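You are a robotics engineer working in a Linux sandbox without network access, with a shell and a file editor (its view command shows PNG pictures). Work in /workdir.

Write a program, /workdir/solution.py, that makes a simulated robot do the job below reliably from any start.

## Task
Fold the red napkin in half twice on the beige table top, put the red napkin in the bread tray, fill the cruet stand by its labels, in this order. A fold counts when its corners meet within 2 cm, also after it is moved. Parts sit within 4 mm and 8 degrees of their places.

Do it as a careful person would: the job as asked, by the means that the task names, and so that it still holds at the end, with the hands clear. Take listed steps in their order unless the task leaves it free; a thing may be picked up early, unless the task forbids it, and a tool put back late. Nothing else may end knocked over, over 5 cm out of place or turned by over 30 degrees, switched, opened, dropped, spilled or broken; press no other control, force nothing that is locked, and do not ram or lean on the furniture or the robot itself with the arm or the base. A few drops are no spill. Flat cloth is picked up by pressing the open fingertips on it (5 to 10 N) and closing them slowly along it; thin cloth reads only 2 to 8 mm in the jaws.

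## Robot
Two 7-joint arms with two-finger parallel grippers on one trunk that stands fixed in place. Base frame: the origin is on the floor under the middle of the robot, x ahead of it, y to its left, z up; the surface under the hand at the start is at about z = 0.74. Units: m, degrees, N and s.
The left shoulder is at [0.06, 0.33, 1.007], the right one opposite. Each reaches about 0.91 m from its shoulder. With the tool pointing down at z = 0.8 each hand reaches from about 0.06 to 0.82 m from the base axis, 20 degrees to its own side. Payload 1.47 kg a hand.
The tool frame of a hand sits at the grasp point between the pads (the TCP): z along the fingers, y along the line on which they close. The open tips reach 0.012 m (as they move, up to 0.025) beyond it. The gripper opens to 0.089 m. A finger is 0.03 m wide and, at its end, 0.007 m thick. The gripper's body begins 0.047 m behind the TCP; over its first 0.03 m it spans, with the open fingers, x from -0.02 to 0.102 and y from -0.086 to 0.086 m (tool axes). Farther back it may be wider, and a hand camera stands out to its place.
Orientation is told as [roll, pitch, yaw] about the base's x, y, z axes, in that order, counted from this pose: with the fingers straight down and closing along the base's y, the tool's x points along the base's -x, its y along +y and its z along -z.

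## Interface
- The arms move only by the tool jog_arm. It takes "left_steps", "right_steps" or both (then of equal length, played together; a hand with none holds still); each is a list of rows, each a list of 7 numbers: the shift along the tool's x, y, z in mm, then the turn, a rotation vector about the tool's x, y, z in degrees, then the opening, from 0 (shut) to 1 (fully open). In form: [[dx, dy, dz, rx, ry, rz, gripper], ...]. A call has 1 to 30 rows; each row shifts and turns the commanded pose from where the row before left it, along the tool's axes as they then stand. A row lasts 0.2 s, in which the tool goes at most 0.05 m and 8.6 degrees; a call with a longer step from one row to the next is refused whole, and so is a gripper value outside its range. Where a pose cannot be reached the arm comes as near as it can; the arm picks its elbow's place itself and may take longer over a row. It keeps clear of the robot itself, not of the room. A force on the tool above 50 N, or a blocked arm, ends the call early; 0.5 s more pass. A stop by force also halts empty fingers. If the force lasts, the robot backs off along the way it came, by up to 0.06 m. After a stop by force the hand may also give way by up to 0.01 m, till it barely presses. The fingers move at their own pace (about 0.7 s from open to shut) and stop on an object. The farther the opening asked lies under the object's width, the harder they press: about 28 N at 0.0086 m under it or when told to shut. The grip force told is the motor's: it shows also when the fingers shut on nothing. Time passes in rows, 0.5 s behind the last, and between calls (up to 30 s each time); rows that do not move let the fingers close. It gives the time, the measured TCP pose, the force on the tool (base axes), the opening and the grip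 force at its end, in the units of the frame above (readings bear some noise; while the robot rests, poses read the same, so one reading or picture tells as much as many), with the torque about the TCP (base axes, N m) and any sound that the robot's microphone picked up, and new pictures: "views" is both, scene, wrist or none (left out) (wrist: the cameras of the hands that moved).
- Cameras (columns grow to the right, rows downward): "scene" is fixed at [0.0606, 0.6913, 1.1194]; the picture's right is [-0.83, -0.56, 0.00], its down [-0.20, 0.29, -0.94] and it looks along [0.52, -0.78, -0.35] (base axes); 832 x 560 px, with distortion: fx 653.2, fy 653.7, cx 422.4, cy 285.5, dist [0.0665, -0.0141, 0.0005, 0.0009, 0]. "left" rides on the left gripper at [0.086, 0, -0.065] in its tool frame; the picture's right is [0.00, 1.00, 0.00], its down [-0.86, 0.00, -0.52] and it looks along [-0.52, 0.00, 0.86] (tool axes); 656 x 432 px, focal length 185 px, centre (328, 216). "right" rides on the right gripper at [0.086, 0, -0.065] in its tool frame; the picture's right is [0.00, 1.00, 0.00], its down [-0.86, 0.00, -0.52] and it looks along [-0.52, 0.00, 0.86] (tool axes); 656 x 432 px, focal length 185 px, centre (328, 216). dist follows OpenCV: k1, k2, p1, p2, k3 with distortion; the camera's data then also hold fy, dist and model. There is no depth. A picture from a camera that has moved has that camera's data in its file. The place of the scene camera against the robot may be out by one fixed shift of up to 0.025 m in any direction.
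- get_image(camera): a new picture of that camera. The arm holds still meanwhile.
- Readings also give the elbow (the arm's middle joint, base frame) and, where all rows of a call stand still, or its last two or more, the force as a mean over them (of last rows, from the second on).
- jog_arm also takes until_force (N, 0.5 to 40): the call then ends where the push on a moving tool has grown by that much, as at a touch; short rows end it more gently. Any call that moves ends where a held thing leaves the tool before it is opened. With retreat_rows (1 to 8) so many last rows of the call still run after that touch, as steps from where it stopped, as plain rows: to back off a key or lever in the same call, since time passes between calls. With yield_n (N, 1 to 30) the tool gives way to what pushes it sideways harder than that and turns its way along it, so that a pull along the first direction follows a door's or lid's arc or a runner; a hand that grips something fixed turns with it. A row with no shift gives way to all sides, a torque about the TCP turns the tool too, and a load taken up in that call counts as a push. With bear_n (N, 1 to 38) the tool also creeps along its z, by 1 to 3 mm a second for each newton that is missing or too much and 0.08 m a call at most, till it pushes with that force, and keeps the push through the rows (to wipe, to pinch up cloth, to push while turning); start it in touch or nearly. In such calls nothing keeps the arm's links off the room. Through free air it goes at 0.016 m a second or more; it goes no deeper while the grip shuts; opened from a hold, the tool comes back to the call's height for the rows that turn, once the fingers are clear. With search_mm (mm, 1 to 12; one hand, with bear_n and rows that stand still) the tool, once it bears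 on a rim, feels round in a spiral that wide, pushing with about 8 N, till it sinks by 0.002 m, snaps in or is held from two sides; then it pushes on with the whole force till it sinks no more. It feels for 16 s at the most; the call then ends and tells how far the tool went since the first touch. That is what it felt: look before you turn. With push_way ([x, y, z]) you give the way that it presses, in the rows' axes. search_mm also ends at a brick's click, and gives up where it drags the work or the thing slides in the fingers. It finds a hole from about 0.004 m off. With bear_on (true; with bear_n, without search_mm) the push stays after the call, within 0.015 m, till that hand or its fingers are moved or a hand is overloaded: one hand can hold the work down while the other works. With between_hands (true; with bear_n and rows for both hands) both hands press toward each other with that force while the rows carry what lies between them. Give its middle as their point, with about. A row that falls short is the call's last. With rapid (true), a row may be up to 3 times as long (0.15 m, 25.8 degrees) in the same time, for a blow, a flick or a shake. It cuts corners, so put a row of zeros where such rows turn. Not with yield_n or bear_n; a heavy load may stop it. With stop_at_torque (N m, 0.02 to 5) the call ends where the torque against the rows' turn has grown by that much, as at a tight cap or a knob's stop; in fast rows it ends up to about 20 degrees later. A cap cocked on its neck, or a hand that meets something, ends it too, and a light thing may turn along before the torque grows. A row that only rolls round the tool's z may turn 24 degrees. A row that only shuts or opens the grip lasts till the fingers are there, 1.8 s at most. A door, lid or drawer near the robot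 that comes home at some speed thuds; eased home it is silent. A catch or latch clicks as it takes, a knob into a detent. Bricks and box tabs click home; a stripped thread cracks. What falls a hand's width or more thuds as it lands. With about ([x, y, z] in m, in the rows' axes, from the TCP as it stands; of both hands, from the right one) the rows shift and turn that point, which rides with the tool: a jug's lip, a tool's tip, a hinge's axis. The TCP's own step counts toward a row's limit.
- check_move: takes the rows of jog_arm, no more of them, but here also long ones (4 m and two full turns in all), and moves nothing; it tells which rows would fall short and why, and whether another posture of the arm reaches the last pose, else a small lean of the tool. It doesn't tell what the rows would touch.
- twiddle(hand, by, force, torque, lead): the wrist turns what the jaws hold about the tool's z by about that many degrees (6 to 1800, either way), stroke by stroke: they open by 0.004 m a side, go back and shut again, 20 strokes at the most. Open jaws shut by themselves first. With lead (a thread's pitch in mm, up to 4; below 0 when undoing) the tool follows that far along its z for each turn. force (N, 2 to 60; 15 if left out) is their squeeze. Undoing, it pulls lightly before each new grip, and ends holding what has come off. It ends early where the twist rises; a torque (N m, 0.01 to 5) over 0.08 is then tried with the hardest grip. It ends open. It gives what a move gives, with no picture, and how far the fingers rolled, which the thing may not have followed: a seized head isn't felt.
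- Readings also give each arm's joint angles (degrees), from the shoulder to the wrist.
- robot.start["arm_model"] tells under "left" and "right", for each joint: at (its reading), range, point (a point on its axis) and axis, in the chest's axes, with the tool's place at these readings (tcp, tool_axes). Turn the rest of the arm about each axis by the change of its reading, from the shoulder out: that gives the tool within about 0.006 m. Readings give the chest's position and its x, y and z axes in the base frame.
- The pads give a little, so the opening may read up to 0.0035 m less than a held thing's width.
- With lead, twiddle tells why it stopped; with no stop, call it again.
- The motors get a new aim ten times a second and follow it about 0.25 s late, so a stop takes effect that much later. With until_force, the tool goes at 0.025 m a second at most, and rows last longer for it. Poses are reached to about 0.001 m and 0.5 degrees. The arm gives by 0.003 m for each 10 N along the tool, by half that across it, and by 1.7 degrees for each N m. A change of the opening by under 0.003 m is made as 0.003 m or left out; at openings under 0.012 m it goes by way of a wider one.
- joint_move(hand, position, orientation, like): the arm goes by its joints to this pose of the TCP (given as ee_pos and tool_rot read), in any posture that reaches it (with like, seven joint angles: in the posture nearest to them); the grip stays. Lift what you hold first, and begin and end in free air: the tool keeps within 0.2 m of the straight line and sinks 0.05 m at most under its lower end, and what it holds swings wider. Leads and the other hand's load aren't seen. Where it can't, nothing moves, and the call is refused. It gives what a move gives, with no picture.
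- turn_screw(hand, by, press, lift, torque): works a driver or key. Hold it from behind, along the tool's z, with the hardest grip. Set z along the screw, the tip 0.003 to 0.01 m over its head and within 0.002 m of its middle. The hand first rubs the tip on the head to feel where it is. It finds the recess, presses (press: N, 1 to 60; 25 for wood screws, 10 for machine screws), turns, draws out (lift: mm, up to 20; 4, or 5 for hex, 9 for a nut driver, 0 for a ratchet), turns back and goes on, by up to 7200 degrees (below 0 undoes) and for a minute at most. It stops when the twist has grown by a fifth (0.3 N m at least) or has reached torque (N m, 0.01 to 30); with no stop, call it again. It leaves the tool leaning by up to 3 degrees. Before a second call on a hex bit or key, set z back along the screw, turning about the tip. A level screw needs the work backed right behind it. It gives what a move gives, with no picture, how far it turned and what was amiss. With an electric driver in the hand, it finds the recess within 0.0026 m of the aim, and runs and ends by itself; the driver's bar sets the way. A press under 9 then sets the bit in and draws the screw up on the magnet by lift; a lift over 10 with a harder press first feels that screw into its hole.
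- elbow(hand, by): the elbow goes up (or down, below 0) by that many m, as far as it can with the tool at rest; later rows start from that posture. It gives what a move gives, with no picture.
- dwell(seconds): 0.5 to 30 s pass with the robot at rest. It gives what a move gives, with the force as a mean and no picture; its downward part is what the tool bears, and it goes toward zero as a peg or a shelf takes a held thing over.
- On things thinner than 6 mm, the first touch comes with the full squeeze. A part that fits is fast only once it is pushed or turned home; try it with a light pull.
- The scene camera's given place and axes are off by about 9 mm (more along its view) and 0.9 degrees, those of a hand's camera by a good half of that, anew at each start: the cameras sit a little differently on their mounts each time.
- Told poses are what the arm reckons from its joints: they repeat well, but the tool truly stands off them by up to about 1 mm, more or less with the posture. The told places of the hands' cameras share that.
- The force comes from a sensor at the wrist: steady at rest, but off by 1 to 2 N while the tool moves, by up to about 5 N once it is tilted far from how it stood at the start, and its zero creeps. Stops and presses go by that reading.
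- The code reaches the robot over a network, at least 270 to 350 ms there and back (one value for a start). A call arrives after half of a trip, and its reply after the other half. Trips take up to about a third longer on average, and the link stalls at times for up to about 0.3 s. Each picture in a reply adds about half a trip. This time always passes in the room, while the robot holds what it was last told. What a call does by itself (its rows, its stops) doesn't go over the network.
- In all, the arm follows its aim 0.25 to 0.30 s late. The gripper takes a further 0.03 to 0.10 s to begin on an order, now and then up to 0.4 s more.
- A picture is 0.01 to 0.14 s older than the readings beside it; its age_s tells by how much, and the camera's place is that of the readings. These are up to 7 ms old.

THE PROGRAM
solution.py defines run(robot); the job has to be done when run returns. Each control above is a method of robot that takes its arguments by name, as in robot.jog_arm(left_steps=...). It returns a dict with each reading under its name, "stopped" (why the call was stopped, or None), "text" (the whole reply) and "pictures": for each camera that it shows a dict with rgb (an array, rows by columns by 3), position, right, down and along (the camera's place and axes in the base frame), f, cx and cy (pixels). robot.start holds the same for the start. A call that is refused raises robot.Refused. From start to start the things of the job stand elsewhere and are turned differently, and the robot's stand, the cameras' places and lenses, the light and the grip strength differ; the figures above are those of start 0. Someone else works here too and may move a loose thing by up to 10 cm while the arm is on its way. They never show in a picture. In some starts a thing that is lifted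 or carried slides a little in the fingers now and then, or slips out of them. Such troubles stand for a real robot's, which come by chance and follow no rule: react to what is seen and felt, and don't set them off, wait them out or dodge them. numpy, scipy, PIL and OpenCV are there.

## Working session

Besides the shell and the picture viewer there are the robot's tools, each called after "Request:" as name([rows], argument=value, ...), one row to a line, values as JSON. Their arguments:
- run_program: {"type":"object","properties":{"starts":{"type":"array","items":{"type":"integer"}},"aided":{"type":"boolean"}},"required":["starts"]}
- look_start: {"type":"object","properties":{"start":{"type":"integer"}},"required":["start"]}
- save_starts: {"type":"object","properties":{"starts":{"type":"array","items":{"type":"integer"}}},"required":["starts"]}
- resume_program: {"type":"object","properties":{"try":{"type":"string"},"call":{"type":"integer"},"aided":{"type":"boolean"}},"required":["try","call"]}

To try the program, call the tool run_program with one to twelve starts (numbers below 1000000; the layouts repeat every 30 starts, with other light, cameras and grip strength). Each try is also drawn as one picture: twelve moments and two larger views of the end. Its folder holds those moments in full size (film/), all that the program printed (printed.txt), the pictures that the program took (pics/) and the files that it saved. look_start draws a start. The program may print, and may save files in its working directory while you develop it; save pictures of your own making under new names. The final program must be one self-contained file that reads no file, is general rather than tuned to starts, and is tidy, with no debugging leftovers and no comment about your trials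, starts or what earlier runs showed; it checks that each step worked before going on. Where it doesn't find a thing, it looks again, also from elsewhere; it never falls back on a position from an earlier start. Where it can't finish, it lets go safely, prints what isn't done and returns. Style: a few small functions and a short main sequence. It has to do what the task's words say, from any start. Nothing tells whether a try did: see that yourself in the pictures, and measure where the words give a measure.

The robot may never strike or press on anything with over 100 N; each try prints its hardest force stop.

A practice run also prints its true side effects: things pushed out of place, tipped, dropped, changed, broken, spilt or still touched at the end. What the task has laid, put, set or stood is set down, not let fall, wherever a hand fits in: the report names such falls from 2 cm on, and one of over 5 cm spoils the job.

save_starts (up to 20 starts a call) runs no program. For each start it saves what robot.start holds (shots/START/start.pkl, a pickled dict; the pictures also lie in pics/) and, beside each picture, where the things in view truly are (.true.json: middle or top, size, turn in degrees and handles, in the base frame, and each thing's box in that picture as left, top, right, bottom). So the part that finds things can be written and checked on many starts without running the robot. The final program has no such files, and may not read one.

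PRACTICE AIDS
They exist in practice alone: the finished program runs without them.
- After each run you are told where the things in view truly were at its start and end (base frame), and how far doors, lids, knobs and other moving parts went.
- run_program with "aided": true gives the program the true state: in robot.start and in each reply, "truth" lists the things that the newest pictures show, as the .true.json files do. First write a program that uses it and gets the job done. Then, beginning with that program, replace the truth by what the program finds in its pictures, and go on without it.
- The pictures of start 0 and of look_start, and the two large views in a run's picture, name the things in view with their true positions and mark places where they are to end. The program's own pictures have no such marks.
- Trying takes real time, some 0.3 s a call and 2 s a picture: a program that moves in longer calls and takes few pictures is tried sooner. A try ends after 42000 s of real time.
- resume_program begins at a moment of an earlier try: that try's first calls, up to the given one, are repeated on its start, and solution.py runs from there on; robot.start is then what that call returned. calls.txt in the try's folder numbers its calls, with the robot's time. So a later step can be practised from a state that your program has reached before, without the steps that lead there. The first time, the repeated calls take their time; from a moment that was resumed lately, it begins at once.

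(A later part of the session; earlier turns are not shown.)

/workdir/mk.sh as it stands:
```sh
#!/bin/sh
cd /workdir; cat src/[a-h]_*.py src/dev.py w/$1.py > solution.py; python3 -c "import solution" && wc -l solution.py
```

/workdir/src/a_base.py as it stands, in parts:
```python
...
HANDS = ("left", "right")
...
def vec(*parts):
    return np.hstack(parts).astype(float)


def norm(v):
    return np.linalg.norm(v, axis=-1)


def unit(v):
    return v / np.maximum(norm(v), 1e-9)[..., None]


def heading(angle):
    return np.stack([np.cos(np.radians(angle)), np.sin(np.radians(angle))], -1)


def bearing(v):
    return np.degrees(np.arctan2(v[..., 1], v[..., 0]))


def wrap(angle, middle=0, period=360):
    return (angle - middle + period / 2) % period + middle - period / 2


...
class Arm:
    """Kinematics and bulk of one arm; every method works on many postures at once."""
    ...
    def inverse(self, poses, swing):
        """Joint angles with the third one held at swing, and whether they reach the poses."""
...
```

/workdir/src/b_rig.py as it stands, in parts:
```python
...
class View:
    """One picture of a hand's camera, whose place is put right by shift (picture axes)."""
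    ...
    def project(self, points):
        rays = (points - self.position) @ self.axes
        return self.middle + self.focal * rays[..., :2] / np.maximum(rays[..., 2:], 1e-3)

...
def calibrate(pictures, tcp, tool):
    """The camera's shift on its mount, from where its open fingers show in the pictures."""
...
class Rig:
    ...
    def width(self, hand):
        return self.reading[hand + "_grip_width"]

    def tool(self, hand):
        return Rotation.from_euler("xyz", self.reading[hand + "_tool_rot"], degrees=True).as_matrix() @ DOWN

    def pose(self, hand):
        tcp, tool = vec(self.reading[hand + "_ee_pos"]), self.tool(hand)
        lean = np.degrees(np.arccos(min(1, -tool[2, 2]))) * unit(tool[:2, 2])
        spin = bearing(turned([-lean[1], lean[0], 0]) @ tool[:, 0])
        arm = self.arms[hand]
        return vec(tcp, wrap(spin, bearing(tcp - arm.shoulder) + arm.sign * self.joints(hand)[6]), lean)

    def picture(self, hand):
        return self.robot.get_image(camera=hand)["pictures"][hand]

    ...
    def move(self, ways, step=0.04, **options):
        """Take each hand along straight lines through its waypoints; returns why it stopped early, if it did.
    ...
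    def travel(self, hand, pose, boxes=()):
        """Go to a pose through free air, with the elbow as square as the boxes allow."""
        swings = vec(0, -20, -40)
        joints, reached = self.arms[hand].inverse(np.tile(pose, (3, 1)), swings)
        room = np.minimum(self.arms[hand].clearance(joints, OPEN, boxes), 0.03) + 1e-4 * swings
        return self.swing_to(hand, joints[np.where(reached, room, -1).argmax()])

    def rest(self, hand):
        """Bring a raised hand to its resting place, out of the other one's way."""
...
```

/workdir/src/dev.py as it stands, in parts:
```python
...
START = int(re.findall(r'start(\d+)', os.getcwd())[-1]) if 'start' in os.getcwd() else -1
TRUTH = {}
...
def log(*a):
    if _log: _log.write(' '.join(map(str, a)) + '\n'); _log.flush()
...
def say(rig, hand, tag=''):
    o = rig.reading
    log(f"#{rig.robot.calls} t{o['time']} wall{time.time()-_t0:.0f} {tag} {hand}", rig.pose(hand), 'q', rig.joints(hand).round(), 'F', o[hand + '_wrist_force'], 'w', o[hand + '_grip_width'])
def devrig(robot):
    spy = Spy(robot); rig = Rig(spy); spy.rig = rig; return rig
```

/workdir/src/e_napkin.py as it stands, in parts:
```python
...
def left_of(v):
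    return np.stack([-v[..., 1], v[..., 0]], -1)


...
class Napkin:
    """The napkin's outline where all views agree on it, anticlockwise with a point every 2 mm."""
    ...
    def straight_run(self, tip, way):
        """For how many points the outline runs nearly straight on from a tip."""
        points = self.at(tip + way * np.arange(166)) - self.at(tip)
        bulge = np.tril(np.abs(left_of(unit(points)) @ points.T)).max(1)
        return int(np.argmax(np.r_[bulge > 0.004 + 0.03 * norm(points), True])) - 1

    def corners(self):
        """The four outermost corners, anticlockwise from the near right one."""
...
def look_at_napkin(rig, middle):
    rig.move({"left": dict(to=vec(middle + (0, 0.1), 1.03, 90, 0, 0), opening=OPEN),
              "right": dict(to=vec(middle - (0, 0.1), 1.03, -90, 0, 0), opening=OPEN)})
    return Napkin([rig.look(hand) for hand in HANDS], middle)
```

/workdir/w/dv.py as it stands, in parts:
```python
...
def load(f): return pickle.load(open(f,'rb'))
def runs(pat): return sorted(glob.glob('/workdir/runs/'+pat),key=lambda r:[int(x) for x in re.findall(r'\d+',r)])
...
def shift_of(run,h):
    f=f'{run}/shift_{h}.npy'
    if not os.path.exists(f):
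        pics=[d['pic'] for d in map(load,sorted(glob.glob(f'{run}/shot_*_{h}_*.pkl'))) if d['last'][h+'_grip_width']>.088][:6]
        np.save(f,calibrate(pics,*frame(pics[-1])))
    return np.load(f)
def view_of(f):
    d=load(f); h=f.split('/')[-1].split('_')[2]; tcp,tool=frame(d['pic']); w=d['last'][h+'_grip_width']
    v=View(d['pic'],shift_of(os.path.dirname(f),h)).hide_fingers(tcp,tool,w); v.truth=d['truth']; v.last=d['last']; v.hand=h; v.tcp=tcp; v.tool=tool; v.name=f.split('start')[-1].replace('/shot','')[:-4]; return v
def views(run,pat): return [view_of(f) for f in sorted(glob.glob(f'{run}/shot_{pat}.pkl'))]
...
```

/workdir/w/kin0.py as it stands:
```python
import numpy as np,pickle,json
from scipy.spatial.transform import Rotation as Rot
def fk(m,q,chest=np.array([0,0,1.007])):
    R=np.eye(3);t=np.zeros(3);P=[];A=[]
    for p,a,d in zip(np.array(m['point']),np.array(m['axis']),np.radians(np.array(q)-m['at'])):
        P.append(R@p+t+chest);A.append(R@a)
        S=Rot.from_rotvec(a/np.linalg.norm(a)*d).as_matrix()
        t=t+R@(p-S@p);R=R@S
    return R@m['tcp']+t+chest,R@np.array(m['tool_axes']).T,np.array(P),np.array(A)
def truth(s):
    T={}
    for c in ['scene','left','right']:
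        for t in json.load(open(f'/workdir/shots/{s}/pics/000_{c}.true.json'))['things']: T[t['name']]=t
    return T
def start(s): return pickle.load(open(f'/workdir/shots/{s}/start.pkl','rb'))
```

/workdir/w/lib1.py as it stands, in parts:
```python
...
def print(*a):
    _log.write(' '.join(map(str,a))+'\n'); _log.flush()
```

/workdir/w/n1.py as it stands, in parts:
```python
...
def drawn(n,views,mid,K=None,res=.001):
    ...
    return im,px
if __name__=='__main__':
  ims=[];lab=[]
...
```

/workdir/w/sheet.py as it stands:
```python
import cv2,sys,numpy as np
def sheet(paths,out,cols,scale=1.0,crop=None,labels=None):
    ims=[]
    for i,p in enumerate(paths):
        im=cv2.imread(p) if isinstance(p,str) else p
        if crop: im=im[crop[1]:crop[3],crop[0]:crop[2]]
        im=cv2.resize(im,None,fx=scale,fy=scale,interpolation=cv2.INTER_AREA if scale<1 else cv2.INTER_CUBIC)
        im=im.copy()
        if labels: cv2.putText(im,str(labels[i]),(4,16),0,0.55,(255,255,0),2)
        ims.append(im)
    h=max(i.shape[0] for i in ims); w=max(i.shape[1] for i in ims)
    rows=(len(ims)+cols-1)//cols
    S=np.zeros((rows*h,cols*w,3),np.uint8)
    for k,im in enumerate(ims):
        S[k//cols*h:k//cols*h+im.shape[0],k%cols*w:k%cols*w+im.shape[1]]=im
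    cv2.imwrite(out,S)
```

View /workdir/w/a.jpg

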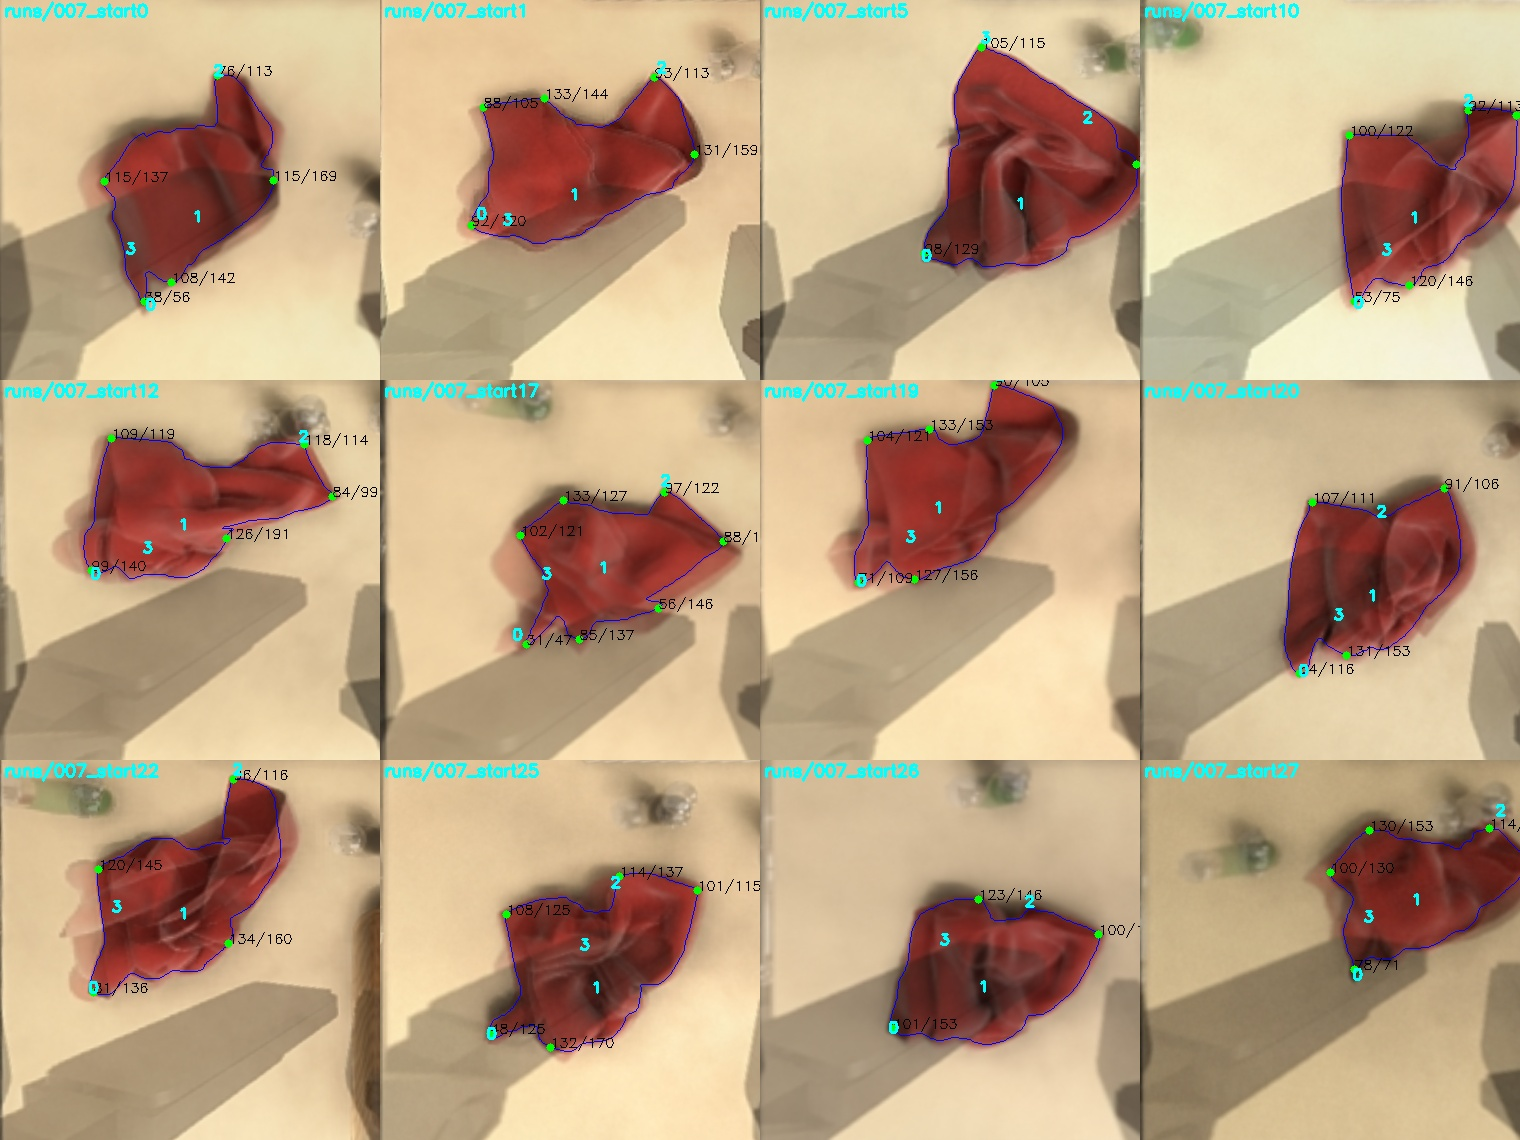

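```bash
cd /workdir; cat > src/f_cloth.py <<'E'


# ---------------------------------------------------------------- handling the napkin

PINCH_WIDTH, PINCH_Z, LAY_Z, HANG_Z = 0.036, 0.768, 0.772, 1.09


def in_reach(arm, point, spin, level=False):
    """The hand's pose there with the least lean that the arm needs; level keeps both fingertips equally low."""
    way = heading(spin) if level else unit(point[:2] - arm.shoulder[:2])
    leans = np.outer([0, 8, -8, 15, -15, 22, -22, 30, -30, 38, -38, 45, -45], way)
    poses = np.c_[np.tile(vec(point, spin), (len(leans), 1)), leans]
    reached = arm.inverse(poses, 0)[1]
    return poses[reached.argmax()] if reached.any() else None


def hand_spin(arm, at, axis, turn, goal):
    """A spin along this axis that leaves the wrist room to turn on by turn on its way to goal."""
    outward = bearing(np.array([at, goal]) - arm.shoulder[:2])
    spins = wrap(axis + vec(0, 180), outward[0])
    strain = np.maximum(np.abs(spins - outward[0]), np.abs(spins + turn - outward[1]))
    return spins[(np.maximum(strain, 158) - arm.sign * np.sin(np.radians(spins + turn))).argmin()]


def move_to(rig, points, spins, **options):
    poses = {hand: in_reach(rig.arms[hand], points[hand], spins[hand]) for hand in points}
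    return rig.move({hand: dict(to=poses[hand]) for hand in points}, **options)


def pinch(rig, poses, width=PINCH_WIDTH):
    """Pinch up the cloth at each hand's pose and lift it a little; tells whether all hands hold it."""
    rig.move({hand: [dict(to=pose + (0, 0, 0.09, 0, 0, 0), opening=width), dict(to=pose, rows=3)] for hand, pose in poses.items()})
    rig.move({hand: dict(opening=0, rows=7) for hand in poses}, bear_n=7)
    rig.move({hand: dict(by=(0, 0, 0.04), rows=2) for hand in poses})
    return all(rig.width(hand) > 0.0006 for hand in poses)


def let_go(rig, hands=HANDS):
    rig.move({hand: [dict(opening=0.04, rows=4), dict(rows=2), dict(by=(0, 0, 0.08), opening=0.06, rows=4)] for hand in hands})


def pick_pair(napkin, fresh):
    """Two places on the outline to lift the napkin by, each with its outward way; whether a hem joins them."""
    tips, angles = napkin.tips(), napkin.angles(12)
    hems = []
    for tip, way in itertools.product(tips, (-1, 1)):
        count = napkin.straight_run(tip, way)
        end = min(tip + way * np.arange(max(count - 20, 0), count + 1), key=lambda i: angles[i % len(angles)])
        length, ends = norm(napkin.at(end) - napkin.at(tip)), napkin.at(np.array([tip, end]))
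        square = np.minimum(np.abs(angles[np.array([tip, end]) % len(angles)] - 90), 60)
        if length > 0.17 and not fresh:
            hems.append((length + ends[:, 0].max() + 0.3 * ends[:, 0].min() - square @ (0.002, 0.001), tip, end, way))
    if hems:
        _, tip, end, way = max(hems)
        along = unit(napkin.at(end) - napkin.at(tip))
        inward = way * left_of(along) * 0.018
        return [(napkin.at(tip) + 0.018 * along + inward, -along), (napkin.at(end) - 0.018 * along + inward, along)], True
    pair = max(itertools.combinations(tips, 2),
               key=lambda ab: norm(napkin.at(ab[0]) - napkin.at(ab[1])) - 0.001 * np.maximum(angles[list(ab)], 90).sum())
    outward = [unit(napkin.at(tip) - napkin.at(tip + vec(-12, 12).astype(int)).mean(0)) for tip in pair]
    return [(napkin.at(tip) - 0.018 * out, out) for tip, out in zip(pair, outward)], False


def shake_out(rig, napkin, middle, fresh):
    """Lift the napkin by two places, let it hang, and lay it down towards the robot."""
    pair, hem = pick_pair(napkin, fresh)
    pair.sort(key=lambda spot: -spot[0] @ (0.2, 1))
    line, span = bearing(pair[0][0] - pair[1][0]), norm(pair[0][0] - pair[1][0])
    poses, spins = {}, {}
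    for hand, (at, out) in zip(HANDS, pair):
        arm = rig.arms[hand]
        turn = wrap(90 * arm.sign - bearing(out), 90 - line)
        spin = hand_spin(arm, at, bearing(out), turn, middle + (-0.15, 0.15 * arm.sign))
        poses[hand], spins[hand] = in_reach(arm, vec(at, PINCH_Z), spin, level=True), spin + turn
    log('pair', hem, 'span', round(span, 3), poses, spins)

    def hold(x, z, span, **options):
        points = {hand: vec(middle + (x, span / 2 * rig.arms[hand].sign), z) for hand in HANDS}
        return move_to(rig, points, spins, **options)

    held = pinch(rig, poses); peek(rig, 'pinched')
    if held:
        hold(0, 1.0, span)
        hold(0, HANG_Z, span)
        if not hem:
            rig.move({"left": dict(by=(0, 0.05, 0))})
            rig.move({"right": dict(by=(0, span - 0.42, 0))}, until_force=3)
            span = min(norm(rig.pose("left")[:2] - rig.pose("right")[:2]) - 0.01, 0.31)
        peek(rig, 'hang', 'scene')
        hold(0.15, HANG_Z, span, step=0.03)
        hold(-0.13 if hem else -0.09, LAY_Z + 0.02, span, step=0.025)
        hold(-0.145 if hem else -0.11, LAY_Z, span, step=0.015)
    let_go(rig)
E
cat >> src/dev.py <<'E'
def nap(tag=''):
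    n = TRUTH.get('red napkin')
    if n: log('  NAP', tag, n['own_corners'], 'open', n['lies_open'], 'top', n['top_z'])
def peek(rig, tag, *cams):
    rig.robot.tag = tag
    for c in cams: rig.picture(c)
    for h in HANDS: say(rig, h, tag)
    if cams: nap(tag)
def dev_start(rig):
    """table from truth, calibration, hands to the look pose"""
    rig.robot.tag = 'cal'
    pics = {h: [rig.robot.start['pictures'][h]] if 'pictures' in rig.robot.start and h in rig.robot.start['pictures'] else [] for h in HANDS}
    rig.travel('left', vec(.40, .22, 1.1, 90, 0, 0)); pics['left'].append(rig.picture('left'))
    T = vec(TRUTH['beige table top']['top'][:2]); mid = T + SPREAD_AT
    rig.rest('right')
    for h, s in zip(HANDS, (1, -1)):
        rig.travel(h, vec(mid + (0, .1 * s), 1.03, 90 * s, 0, 0)); pics[h].append(rig.picture(h))
        rig.shifts[h] = calibrate(pics[h], rig.pose(h)[:3], rig.tool(h)); log('shift', h, rig.shifts[h])
    pickle.dump((T, rig.shifts), open(f'/workdir/w/state_{START}.pkl', 'wb'))
    return T
def dev_resume(rig):
    T, rig.shifts = pickle.load(open(f'/workdir/w/state_{START}.pkl', 'rb')); return T
E
cat > w/x2.py <<'E'
def run(robot):
    rig=devrig(robot); spy=rig.robot
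    try:
        T=dev_start(rig); mid=T+SPREAD_AT
        for k in range(5):
            spy.tag=f'look{k}'; n=look_at_napkin(rig,mid); log('ROUND',k,'call',spy.calls,'area',round(n.area,2),n.corners().tolist()); nap()
            if n.area>.95 or k==4: break
            shake_out(rig,n,mid,k==0)
    except Exception: log(traceback.format_exc())
E
./mk.sh x2; python3 - <<'E'
exec(open('/workdir/w/dv.py').read())
from kin0 import start
s=start(0); a=Arm(s,'left'); print(a.limits); r=Arm(s,'right')
for p,sp in [((.69,.13,1.09),-90),((.68,.125,.768),-90),((.24,.33,.772),90),((.24,.1,.772),-90),((.69,.42,1.09),90)]:
    arm=a if sp>0 else r
    print(p,in_reach(arm,vec(p),sp),in_reach(arm,vec(p),sp,True))
print(list(s['pictures']))
E
```

```text
725 solution.py
[[-169.  169.]
 [-110.  112.]
 [-169.  169.]
 [   3.  175.]
 [-169.  169.]
 [ -89.  172.]
 [-169.  169.]]
(0.69, 0.13, 1.09) [  0.69    0.13    1.09  -90.     24.231  17.688] None
(0.68, 0.125, 0.768) [  0.68    0.125   0.768 -90.     12.094   8.873] [  0.68    0.125   0.768 -90.     -0.     22.   ]
(0.24, 0.33, 0.772) [  0.24    0.33    0.772  90.    -15.      0.008] [ 0.24   0.33   0.772 90.     0.    38.   ]
(0.24, 0.1, 0.772) [  0.24    0.1     0.772 -90.      0.      0.   ] [  0.24    0.1     0.772 -90.      0.     -0.   ]
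(0.69, 0.42, 1.09) [ 0.69  0.42  1.09 90.    7.92  1.13] [ 0.69  0.42  1.09 90.    0.    8.  ]
['scene', 'right', 'left']
```

Request:
run_program(starts=[2,19,15,8], aided=true)

```text
start 2: the program ran to its end; ended at 189 s after 58 calls; force stops 0; side effects: none; picture: runs/008_start2/film.png
truly, at the start (base frame, m): red napkin middle [0.492, 0.121, 0.761], its own corners [[0.439, 0.245, 0.741], [0.483, 0.132, 0.742], [0.54, 0.003, 0.741], [0.455, 0.18, 0.783]], 23% lying open; beige table top top [0.61, 0.05, 0.74], turned -90.0 degrees; set basket top [0.396, -0.092, 0.744], turned -92.0 degrees; salt cellar middle [0.608, -0.255, 0.771], turned -102.0 degrees; pepper pot middle [0.609, -0.092, 0.771], turned -144.0 degrees; oil cruet middle [0.678, -0.17, 0.787], turned 132.0 degrees; vinegar cruet middle [0.733, -0.106, 0.787], turned -111.0 degrees; herb shaker middle [0.697, 0.284, 0.771], turned 16.0 degrees; bread tray middle [0.396, -0.092, 0.757], turned -92.0 degrees; cruet stand middle [0.662, 0.08, 0.752], turned -90.0 degrees
truly, at the end (base frame, m): red napkin middle [0.401, 0.235, 0.745], its own corners [[0.568, 0.344, 0.741], [0.558, 0.103, 0.742], [0.322, 0.094, 0.749], [0.312, 0.344, 0.743]], 66% lying open; beige table top top [0.61, 0.05, 0.74], turned -90.0 degrees; set basket top [0.372, -0.076, 0.744], turned -95.0 degrees; salt cellar middle [0.608, -0.255, 0.771], turned -102.0 degrees; pepper pot middle [0.609, -0.092, 0.771], turned -144.0 degrees; oil cruet middle [0.678, -0.17, 0.787], turned 132.0 degrees; vinegar cruet middle [0.733, -0.106, 0.787], turned -111.0 degrees; herb shaker middle [0.697, 0.284, 0.771], turned 16.0 degrees; bread tray middle [0.372, -0.076, 0.757], turned -95.0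 degrees; cruet stand middle [0.662, 0.08, 0.752], turned -90.0 degrees
truly, parts that move: dough mixer guard turns from 0 (shut) to 80 (open) degrees: 0 at the start, 0 to 0 on the way, 0 at the end; dough mixer speed dial turns from 0 (shut) to 120 (open) degrees: 0 at the start, 0 to 0 on the way, 0 at the end

start 19: the program ran to its end; ended at 160 s after 64 calls; force stops 0; side effects: none; picture: runs/008_start19/film.png
truly, at the start (base frame, m): red napkin middle [0.511, 0.116, 0.758], its own corners [[0.42, 0.214, 0.748], [0.493, 0.136, 0.741], [0.626, 0.076, 0.741], [0.464, 0.164, 0.783]], 23% lying open; beige table top top [0.61, -0.05, 0.74], turned -90.0 degrees; set basket top [0.39, -0.221, 0.744], turned -79.0 degrees; salt cellar middle [0.583, -0.351, 0.771], turned 50.0 degrees; pepper pot middle [0.57, -0.226, 0.771], turned 49.0 degrees; oil cruet middle [0.64, -0.311, 0.787], turned 97.0 degrees; vinegar cruet middle [0.652, -0.246, 0.787], turned 121.0 degrees; herb shaker middle [0.739, 0.066, 0.771], turned 113.0 degrees; cruet stand middle [0.662, -0.02, 0.752], turned -90.0 degrees; bread tray middle [0.39, -0.221, 0.757], turned -79.0 degrees
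truly, at the end (base frame, m): red napkin middle [0.415, 0.127, 0.742], its own corners [[0.522, 0.301, 0.741], [0.306, 0.283, 0.748], [0.313, -0.042, 0.752], [0.521, -0.031, 0.741]], 77% lying open; beige table top top [0.61, -0.05, 0.74], turned -90.0 degrees; set basket top [0.39, -0.221, 0.744], turned -79.0 degrees; salt cellar middle [0.583, -0.351, 0.771], turned 50.0 degrees; pepper pot middle [0.57, -0.226, 0.771], turned 49.0 degrees; oil cruet middle [0.64, -0.311, 0.787], turned 97.0 degrees; vinegar cruet middle [0.652, -0.246, 0.787], turned 121.0 degrees; herb shaker middle [0.739, 0.066, 0.771], turned 113.0 degrees; cruet stand middle [0.662, -0.02, 0.752], turned -90.0 degrees; bread tray middle [0.39, -0.221, 0.757], turned -79.0 degrees
truly, parts that move: dough mixer guard turns from 0 (shut) to 80 (open) degrees: 0 at the start, 0 to 0 on the way, 0 at the end; dough mixer speed dial turns from 0 (shut) to 120 (open) degrees: 0 at the start, 0 to 0 on the way, 0 at the end

start 15: the program ran to its end; ended at 171 s after 64 calls; force stops 0; side effects: none; picture: runs/008_start15/film.png
truly, at the start (base frame, m): red napkin middle [0.494, 0.176, 0.758], its own corners [[0.4, 0.266, 0.759], [0.472, 0.192, 0.741], [0.584, 0.123, 0.741], [0.462, 0.236, 0.772]], 22% lying open; beige table top top [0.66, 0.05, 0.74], turned -90.0 degrees; set basket top [0.427, -0.15, 0.744], turned -93.0 degrees; salt cellar middle [0.653, -0.237, 0.771], turned -123.0 degrees; pepper pot middle [0.619, -0.002, 0.771], turned 119.0 degrees; oil cruet middle [0.724, -0.211, 0.787], turned -72.0 degrees; vinegar cruet middle [0.668, -0.09, 0.787], turned 39.0 degrees; herb shaker middle [0.733, 0.26, 0.771], turned 95.0 degrees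; bread tray middle [0.427, -0.15, 0.757], turned -93.0 degrees; cruet stand middle [0.712, 0.08, 0.752], turned -90.0 degrees; drinks fridge door middle [0.43, -0.637, 0.956], turned to 0.0 degrees (shut 0.0, open 112.0)
truly, at the end (base frame, m): red napkin middle [0.454, 0.218, 0.744], its own corners [[0.345, 0.382, 0.756], [0.568, 0.379, 0.741], [0.625, 0.066, 0.741], [0.352, 0.063, 0.758]], 77% lying open; beige table top top [0.66, 0.05, 0.74], turned -90.0 degrees; set basket top [0.427, -0.15, 0.744], turned -93.0 degrees; salt cellar middle [0.653, -0.237, 0.771], turned -123.0 degrees; pepper pot middle [0.619, -0.002, 0.771], turned 119.0 degrees; oil cruet middle [0.724, -0.211, 0.787], turned -72.0 degrees; vinegar cruet middle [0.668, -0.09, 0.787], turned 39.0 degrees; herb shaker middle [0.733, 0.26, 0.771], turned 95.0 degrees; cruet stand middle [0.712, 0.08, 0.752], turned -90.0 degrees; bread tray middle [0.427, -0.15, 0.757], turned -93.0 degrees
truly, parts that move: drinks fridge door turns from 0 (shut) to 112 (open) degrees: 0 at the start, 0 to 0 on the way, 0 at the end; dough mixer guard turns from 0 (shut) to 80 (open) degrees: 0 at the start, 0 to 0 on the way, 0 at the end; dough mixer speed dial turns from 0 (shut) to 120 (open) degrees: 0 at the start, 0 to 0 on the way, 0 at the end

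start 8: the program ran to its end; ended at 158 s after 64 calls; force stops 0; side effects: none; picture: runs/008_start8/film.png
truly, at the start (base frame, m): red napkin middle [0.452, 0.065, 0.76], its own corners [[0.389, 0.176, 0.745], [0.433, 0.081, 0.74], [0.526, 0.013, 0.741], [0.428, 0.127, 0.794]], 22% lying open; beige table top top [0.66, -0.05, 0.74], turned -90.0 degrees; set basket top [0.44, -0.25, 0.744], turned -90.0 degrees; salt cellar middle [0.601, -0.137, 0.771], turned -137.0 degrees; pepper pot middle [0.712, -0.348, 0.771], turned 23.0 degrees; oil cruet middle [0.783, -0.368, 0.787], turned -87.0 degrees; vinegar cruet middle [0.735, -0.198, 0.787], turned 29.0 degrees; herb shaker middle [0.675, 0.195, 0.771], turned 3.0 degrees; bread tray middle [0.44, -0.25, 0.757], turned -90.0 degrees; cruet stand middle [0.712, -0.02, 0.752], turned -90.0 degrees
truly, at the end (base frame, m): red napkin middle [0.478, 0.107, 0.743], its own corners [[0.633, -0.056, 0.742], [0.641, 0.243, 0.743], [0.326, 0.277, 0.754], [0.324, -0.032, 0.755]], 87% lying open; beige table top top [0.66, -0.05, 0.74], turned -90.0 degrees; set basket top [0.44, -0.25, 0.744], turned -90.0 degrees; salt cellar middle [0.601, -0.137, 0.771], turned -137.0 degrees; pepper pot middle [0.712, -0.348, 0.771], turned 23.0 degrees; oil cruet middle [0.783, -0.368, 0.787], turned -87.0 degrees; vinegar cruet middle [0.735, -0.198, 0.787], turned 29.0 degrees; herb shaker middle [0.675, 0.195, 0.771], turned 3.0 degrees; cruet stand middle [0.712, -0.02, 0.752], turned -90.0 degrees; bread tray middle [0.44, -0.25, 0.757], turned -90.0 degrees
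truly, parts that move: dough mixer guard turns from 0 (shut) to 80 (open) degrees: 0 at the start, 0 to 0 on the way, 0 at the end; dough mixer speed dial turns from 0 (shut) to 120 (open) degrees: 0 at the start, 0 to 0 on the way, 0 at the end
```

```bash
cd /workdir; cat > w/n2.py <<'E'
exec(open('w/n1.py').read().split("if __name__")[0])
import sys
ims=[];lab=[];cols=int(sys.argv[2]); pat=sys.argv[3] if len(sys.argv)>3 else 'look*'; sc=float(sys.argv[4]) if len(sys.argv)>4 else .75
for run in runs(sys.argv[1]):
    s=int(run.split('start')[-1]); L=sorted(glob.glob(f'{run}/shot_*_left_{pat}.pkl')); R=sorted(glob.glob(f'{run}/shot_*_right_{pat}.pkl')); k=0
    for a,b in zip(L,R):
        V=[view_of(a),view_of(b)]; tr=V[1].truth; mid=load(f'w/state_{s}.pkl')[0]+SPREAD_AT
        try: n=Napkin(V,mid)
        except Failed: continue
        im,px=drawn(n,V,mid,np.array(tr['red napkin']['own_corners']) if 'red napkin' in tr else None)
        ims.append(im[30:470,30:470]); lab.append(f'{s} {V[1].name.split("_",1)[1].replace("right_","")} {n.area:.2f}'); k+=1
    while k%cols: ims.append(np.zeros((9,9,3),np.uint8)); lab.append(''); k+=1
sheet(ims,'w/a.jpg',cols,sc,labels=lab)
E
python3 - <<'E'
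import re
s=open('/workdir/w/dv.py').read()
s=s.replace("v=View(d['pic'],shift_of(os.path.dirname(f),h))","v=View(d['pic'],d['shift'] if d.get('shift') is not None and np.any(d['shift']) else shift_of(os.path.dirname(f),h))")
open('/workdir/w/dv.py','w').write(s)
E
python3 w/n2.py '008*' 5 'look*' .85; cut -c1-170 runs/008_start2/log.txt | head -60
```

```text
shift left [-0.001  0.001  0.002]
shift right [-0.003 -0.    -0.015]
ROUND 0 call 10 area 0.23 [[0.48951873469332396, -0.022064718435243758], [0.5411180242045591, -0.001803946424856732], [0.5800254372745586, 0.18764283205373042], [0.439665
  NAP  [[0.439, 0.245, 0.741], [0.483, 0.132, 0.742], [0.54, 0.003, 0.741], [0.455, 0.18, 0.783]] open 0.23 top 0.803
pair False span 0.233 {'left': array([  0.447,   0.221,   0.768, 120.082,  -0.   ,   0.   ]), 'right': array([   0.496,   -0.006,    0.768, -107.43 ,   -0.   ,   -0.   ])
#13 t61.0 wall952 pinched left [  0.446   0.221   0.802 120.2    -0.273   0.072] q [  3.   5.  13. 143.  -2.  33. 137.] F [0.3, 0.0, -0.3] w 0.0019
#13 t61.0 wall952 pinched right [   0.498   -0.006    0.808 -107.4      0.221    0.036] q [ 42.  26.  -6. 110.   3.  44. 142.] F [0.0, 0.1, -0.4] w 0.0352
  #17 t72.6 STOP stopped in row 3 (right hand): the force on the tool changed by as much as was asked; the 
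#18 t72.6 wall1109 hang left [ 0.436  0.385  1.09  89.9   -0.1    0.   ] q [ -5. -19.  -3. 116.  -1.  83.  82.] F [0.4, -2.3, 0.0] w 0.0019
#18 t72.6 wall1109 hang right [  0.435   0.013   1.09  -90.      0.1     0.2  ] q [ 44.   6.  -2.  90.   0.  84. 132.] F [0.1, 2.2, -0.7] w 0.0328
  NAP hang [[0.436, 0.413, 1.055], [0.423, 0.193, 0.832], [0.431, -0.038, 0.963], [0.41, 0.142, 0.971]] open 0.11 top 1.1
ROUND 1 call 25 area 0.46 [[0.3242710334594253, 0.056134906233191055], [0.45428095397026497, 0.03828998105043376], [0.37415069600929246, 0.3678580853141549], [0.307015909
  NAP  [[0.321, 0.405, 0.741], [0.529, 0.224, 0.743], [0.455, 0.039, 0.751], [0.379, 0.142, 0.741]] open 0.44 top 0.786
pair True span 0.159 {'left': array([  0.382,   0.329,   0.768, 138.047,  -0.   ,   0.   ]), 'right': array([  0.5  ,   0.222,   0.768, -41.953,   0.   ,  -0.   ])} {'lef
#28 t112.0 wall1694 pinched left [  0.382   0.328   0.803 138.      0.29   -0.126] q [-13. -10.  14. 159.   5.  30. 135.] F [0.2, -0.1, -0.5] w 0.0019
#28 t112.0 wall1694 pinched right [  0.501   0.223   0.8   -41.7     0.216  -0.058] q [48. 62.  7. 49. -6. 69. 96.] F [0.1, 0.0, -0.5] w 0.0019
#31 t116.0 wall1777 hang left [ 0.434  0.301  1.089 89.9   -0.    -0.2  ] q [ -6. -20.   8. 117.   3.  83.  92.] F [0.3, 0.0, -0.2] w 0.0019
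#31 t116.0 wall1777 hang right [  0.434   0.141   1.089 -89.9    -0.2    -0.   ] q [ 52.  29.  -1.  57.   1.  94. 141.] F [0.2, -0.1, -0.4] w 0.0019
  NAP hang [[0.488, 0.342, 1.028], [0.441, 0.12, 1.053], [0.431, 0.08, 0.774], [0.407, 0.37, 0.778]] open 0.12 top 1.077
ROUND 2 call 38 area 0.65 [[0.28396098456704405, 0.11905843789597978], [0.5747307819007285, 0.10935449914731002], [0.5410733940955695, 0.35067579701924256], [0.2553782242
  NAP  [[0.277, 0.378, 0.743], [0.307, 0.119, 0.742], [0.575, 0.099, 0.741], [0.545, 0.354, 0.741]] open 0.64 top 0.765
pair True span 0.204 {'left': array([ 0.527,  0.328,  0.768, 97.356, -0.   ,  0.   ]), 'right': array([  0.553,   0.126,   0.768, -82.644,   0.   ,  -0.   ])} {'left': np
  #41 t145.8 STOP stopped in row 2 (right hand): the held thing left the tool; the commanded pose is now the
#41 t145.8 wall2172 pinched left [ 0.527  0.327  0.803 97.301  0.236 -0.272] q [ -6.  14.   7. 129.  -2.  36.  99.] F [0.3, 0.0, -0.5] w 0.0019
#41 t145.8 wall2172 pinched right [  0.554   0.126   0.8   -82.7     0.173   0.224] q [ 44.  51.  -2.  69.   2.  60. 124.] F [0.2, -0.4, -0.4] w 0.0
ROUND 3 call 45 area 0.67 [[0.2926328514260018, 0.11275858158998475], [0.5792780216765141, 0.11240690703698962], [0.5521555587208419, 0.36075035205910727], [0.26813243550
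  NAP  [[0.29, 0.381, 0.743], [0.316, 0.114, 0.742], [0.584, 0.102, 0.742], [0.555, 0.367, 0.741]] open 0.65 top 0.766
pair True span 0.212 {'left': array([ 0.536,  0.339,  0.768, 96.168, -0.   ,  0.   ]), 'right': array([  0.559,   0.128,   0.768, -83.832,   0.   ,  -0.   ])} {'left': np
#48 t167.9 wall2401 pinched left [ 0.536  0.338  0.801 96.2    0.022 -0.199] q [ -6.  16.   5. 127.  -2.  37.  97.] F [0.1, 0.1, -0.6] w 0.0019
#48 t167.9 wall2401 pinched right [  0.556   0.128   0.801 -84.1    -0.219   0.178] q [ 45.  52.  -3.  67.   3.  61. 125.] F [0.3, -0.4, -0.6] w 0.0024
#51 t171.8 wall2470 hang left [ 0.435  0.326  1.089 90.1   -0.2   -0.1  ] q [ -6. -20.   5. 116.   2.  83.  89.] F [0.2, 0.0, -0.3] w 0.0019
#51 t171.8 wall2470 hang right [  0.435   0.114   1.09  -90.1    -0.2    -0.1  ] q [ 52.  24.  -4.  66.   2.  91. 139.] F [0.2, -0.1, -0.4] w 0.0024
  NAP hang [[0.442, 0.347, 0.776], [0.421, 0.094, 0.776], [0.442, 0.084, 1.057], [0.445, 0.354, 1.053]] open 0.09 top 1.079
ROUND 4 call 58 area 0.68 [[0.2909512268022299, 0.0900910145537969], [0.5571649928550231, 0.11014683778032092], [0.5640540667348559, 0.33998898510921793], [0.279185739205
  NAP  [[0.568, 0.344, 0.741], [0.558, 0.103, 0.742], [0.322, 0.094, 0.749], [0.312, 0.344, 0.743]] open 0.66 top 0.776
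```

View /workdir/w/a.jpg

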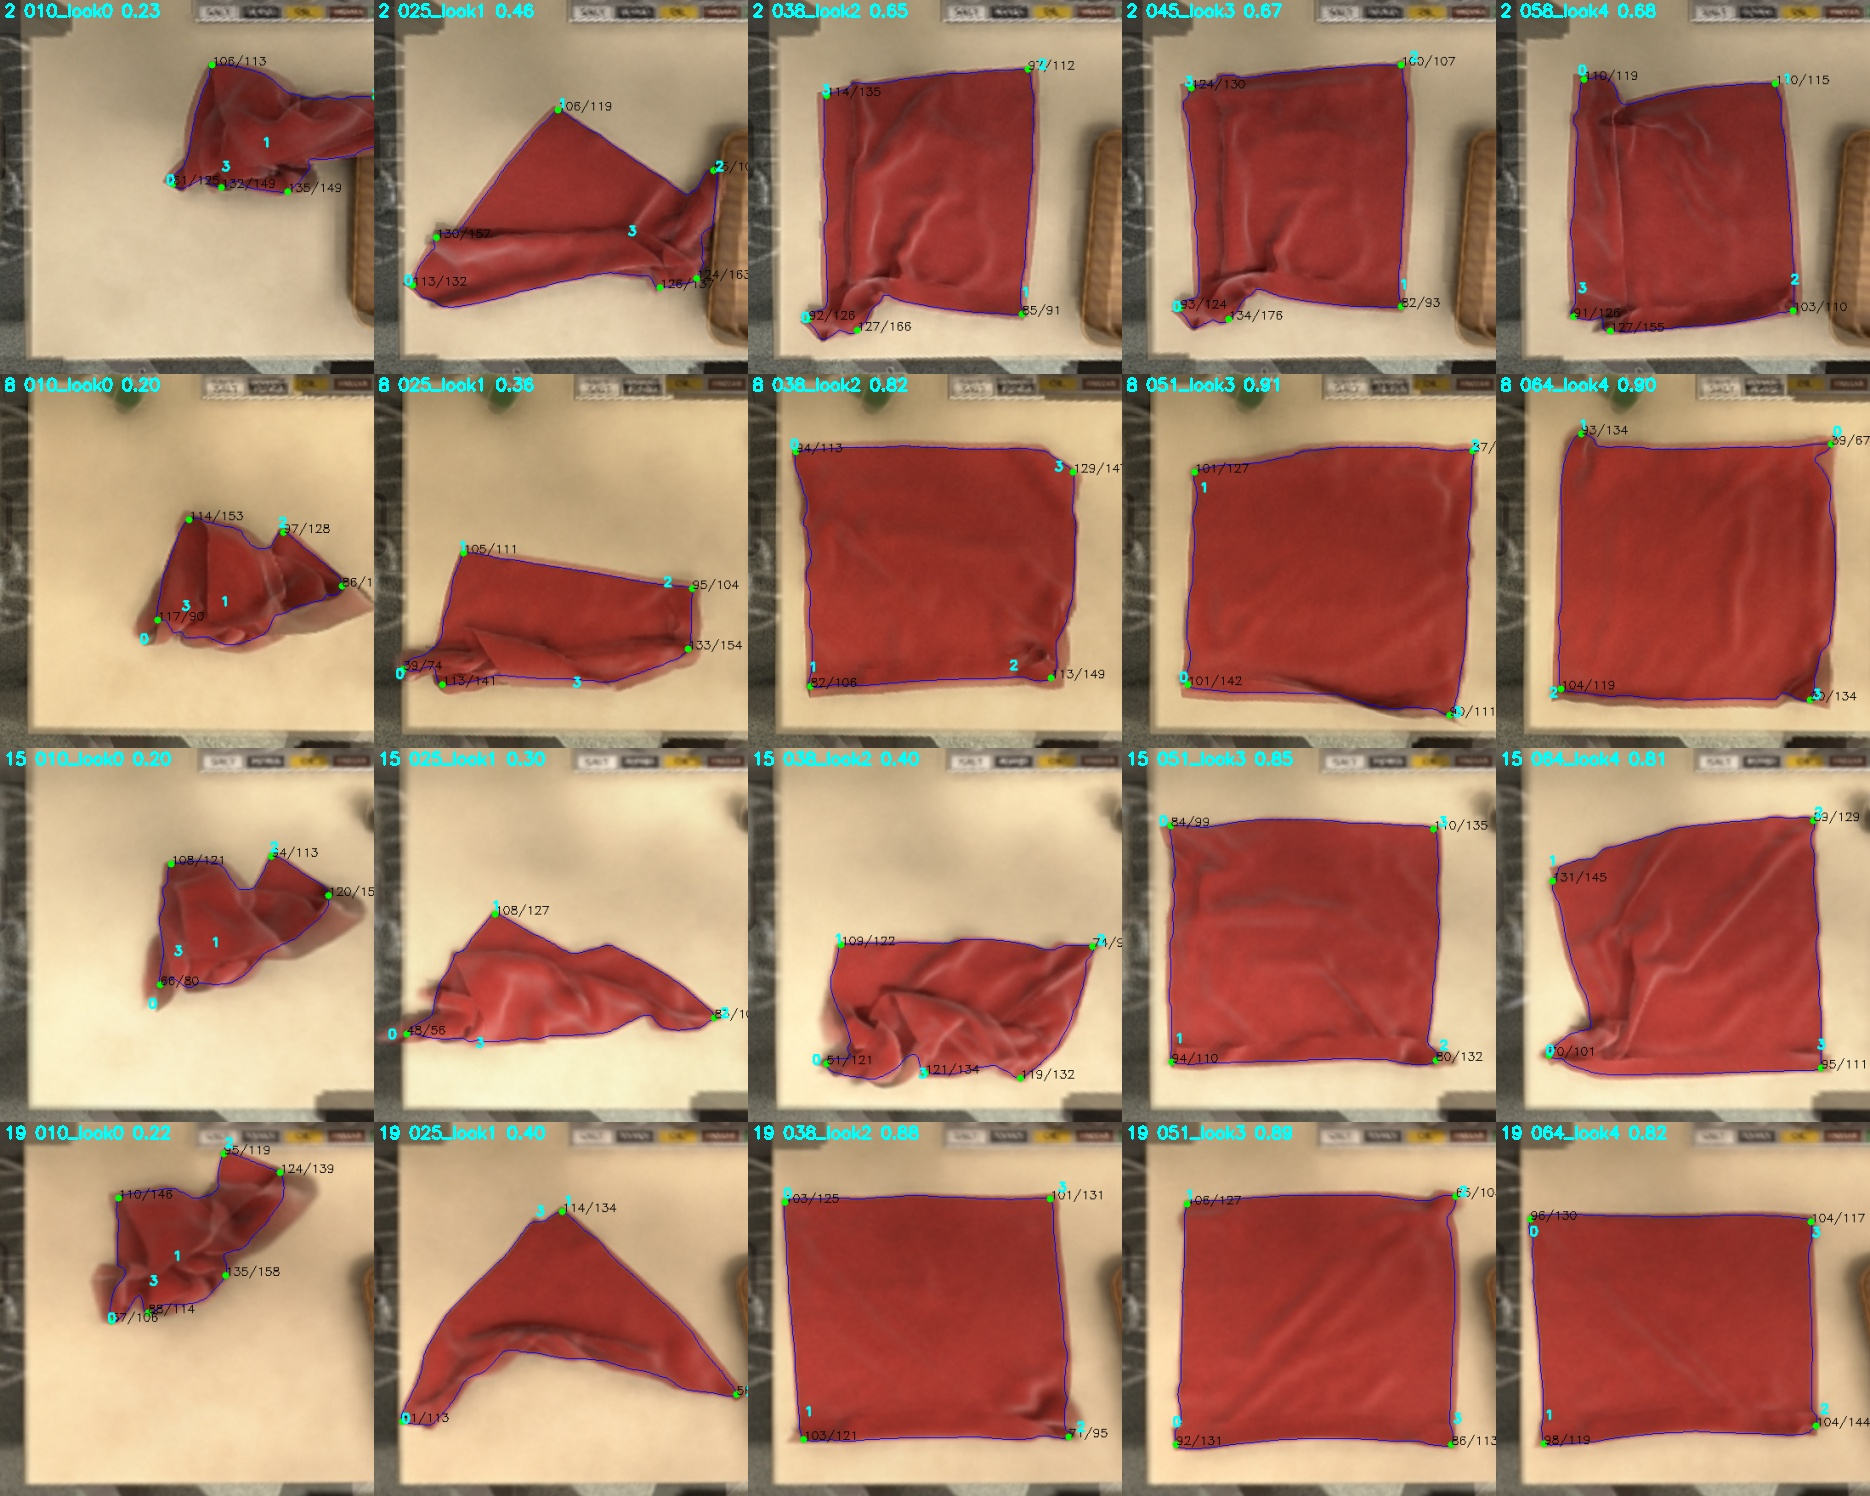

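```bash
cd /workdir; for s in 8 15 19; do grep -o '^#[0-9]* t[0-9.]* wall[0-9]* [a-z]* right' runs/008_start$s/log.txt | awk '{printf "%s %s %s | ", $1,$2,$3}'; echo; grep -h ' pinched \|STOP' runs/008_start$s/log.txt | awk '{printf "%s ", $NF}'; echo; done; for s in 0 5 19; do grep -o '^#[0-9]* t[0-9.]* wall[0-9]*' runs/007_start$s/log.txt | awk 'NR%6==1{printf "%s %s | ",$2,$3}'; echo; done; head -14 runs/008_start19/calls.txt | cut -c1-150; python3 - <<'E'
exec(open('w/dv.py').read())
ims=[];lab=[]
for s in (8,15,19,2):
    for f in sorted(glob.glob(f'runs/008_start{s}/shot_*scene_hang.pkl')):
        d=load(f); im=d['pic']['rgb'][...,::-1]; v=View(d['pic']); c=v.project((vec(d['last']['left_ee_pos'])+d['last']['right_ee_pos'])/2-(0,0,.13)).astype(int)
        ims.append(cv2.getRectSubPix(im.copy(),(440,460),(float(c[0]),float(c[1])))); lab.append(f'{s} '+f.split('_')[-3])
sheet(ims,'w/a.jpg',4,1,labels=lab)
E
```

```text
#13 t33.2 wall320 | #18 t41.6 wall594 | #28 t70.0 wall1025 | #31 t73.7 wall1077 | #41 t104.5 wall1520 | #44 t109.1 wall1627 | #54 t134.3 wall1947 | #57 t139.1 wall2019 | 
0.004 0.0024 the 0.002 0.0016 0.002 0.002 0.002 0.0016 
#13 t30.6 wall204 | #18 t44.2 wall601 | #28 t73.5 wall1068 | #31 t78.0 wall1143 | #41 t111.6 wall1734 | #44 t116.1 wall1818 | #54 t150.6 wall2217 | #57 t155.2 wall2282 | 
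0.0097 0.002 the 0.0032 0.002 0.002 0.002 0.002 0.002 
#13 t29.6 wall144 | #18 t45.7 wall502 | #28 t73.7 wall885 | #31 t79.0 wall967 | #41 t105.8 wall1209 | #44 t109.6 wall1265 | #54 t139.2 wall1729 | #57 t142.9 wall1796 | 
0.0017 0.0019 0.0019 0.0019 0.0019 0.0019 0.0019 0.0019 
t2.5 wall8 | t26.8 wall94 | t57.5 wall233 | t99.0 wall413 | t136.1 wall552 | t166.6 wall650 | 
t2.4 wall5 | t27.9 wall96 | t62.1 wall252 | t98.1 wall406 | t148.1 wall606 | t180.6 wall714 | t214.0 wall811 | 
t2.4 wall5 | t26.6 wall85 | t56.4 wall223 | t105.1 wall604 | t144.3 wall728 | t179.1 wall828 | t211.0 wall929 | 
1 6.0 s joint_move
2 6.3 s get_image
3 11.8 s joint_move
4 13.1 s joint_move
5 13.5 s get_image
6 16.3 s joint_move
7 16.6 s get_image
8 18.3 s jog_arm
9 18.6 s get_image
10 19.1 s get_image
11 24.1 s jog_arm
12 28.4 s jog_arm
13 29.6 s jog_arm
14 33.8 s jog_arm
```

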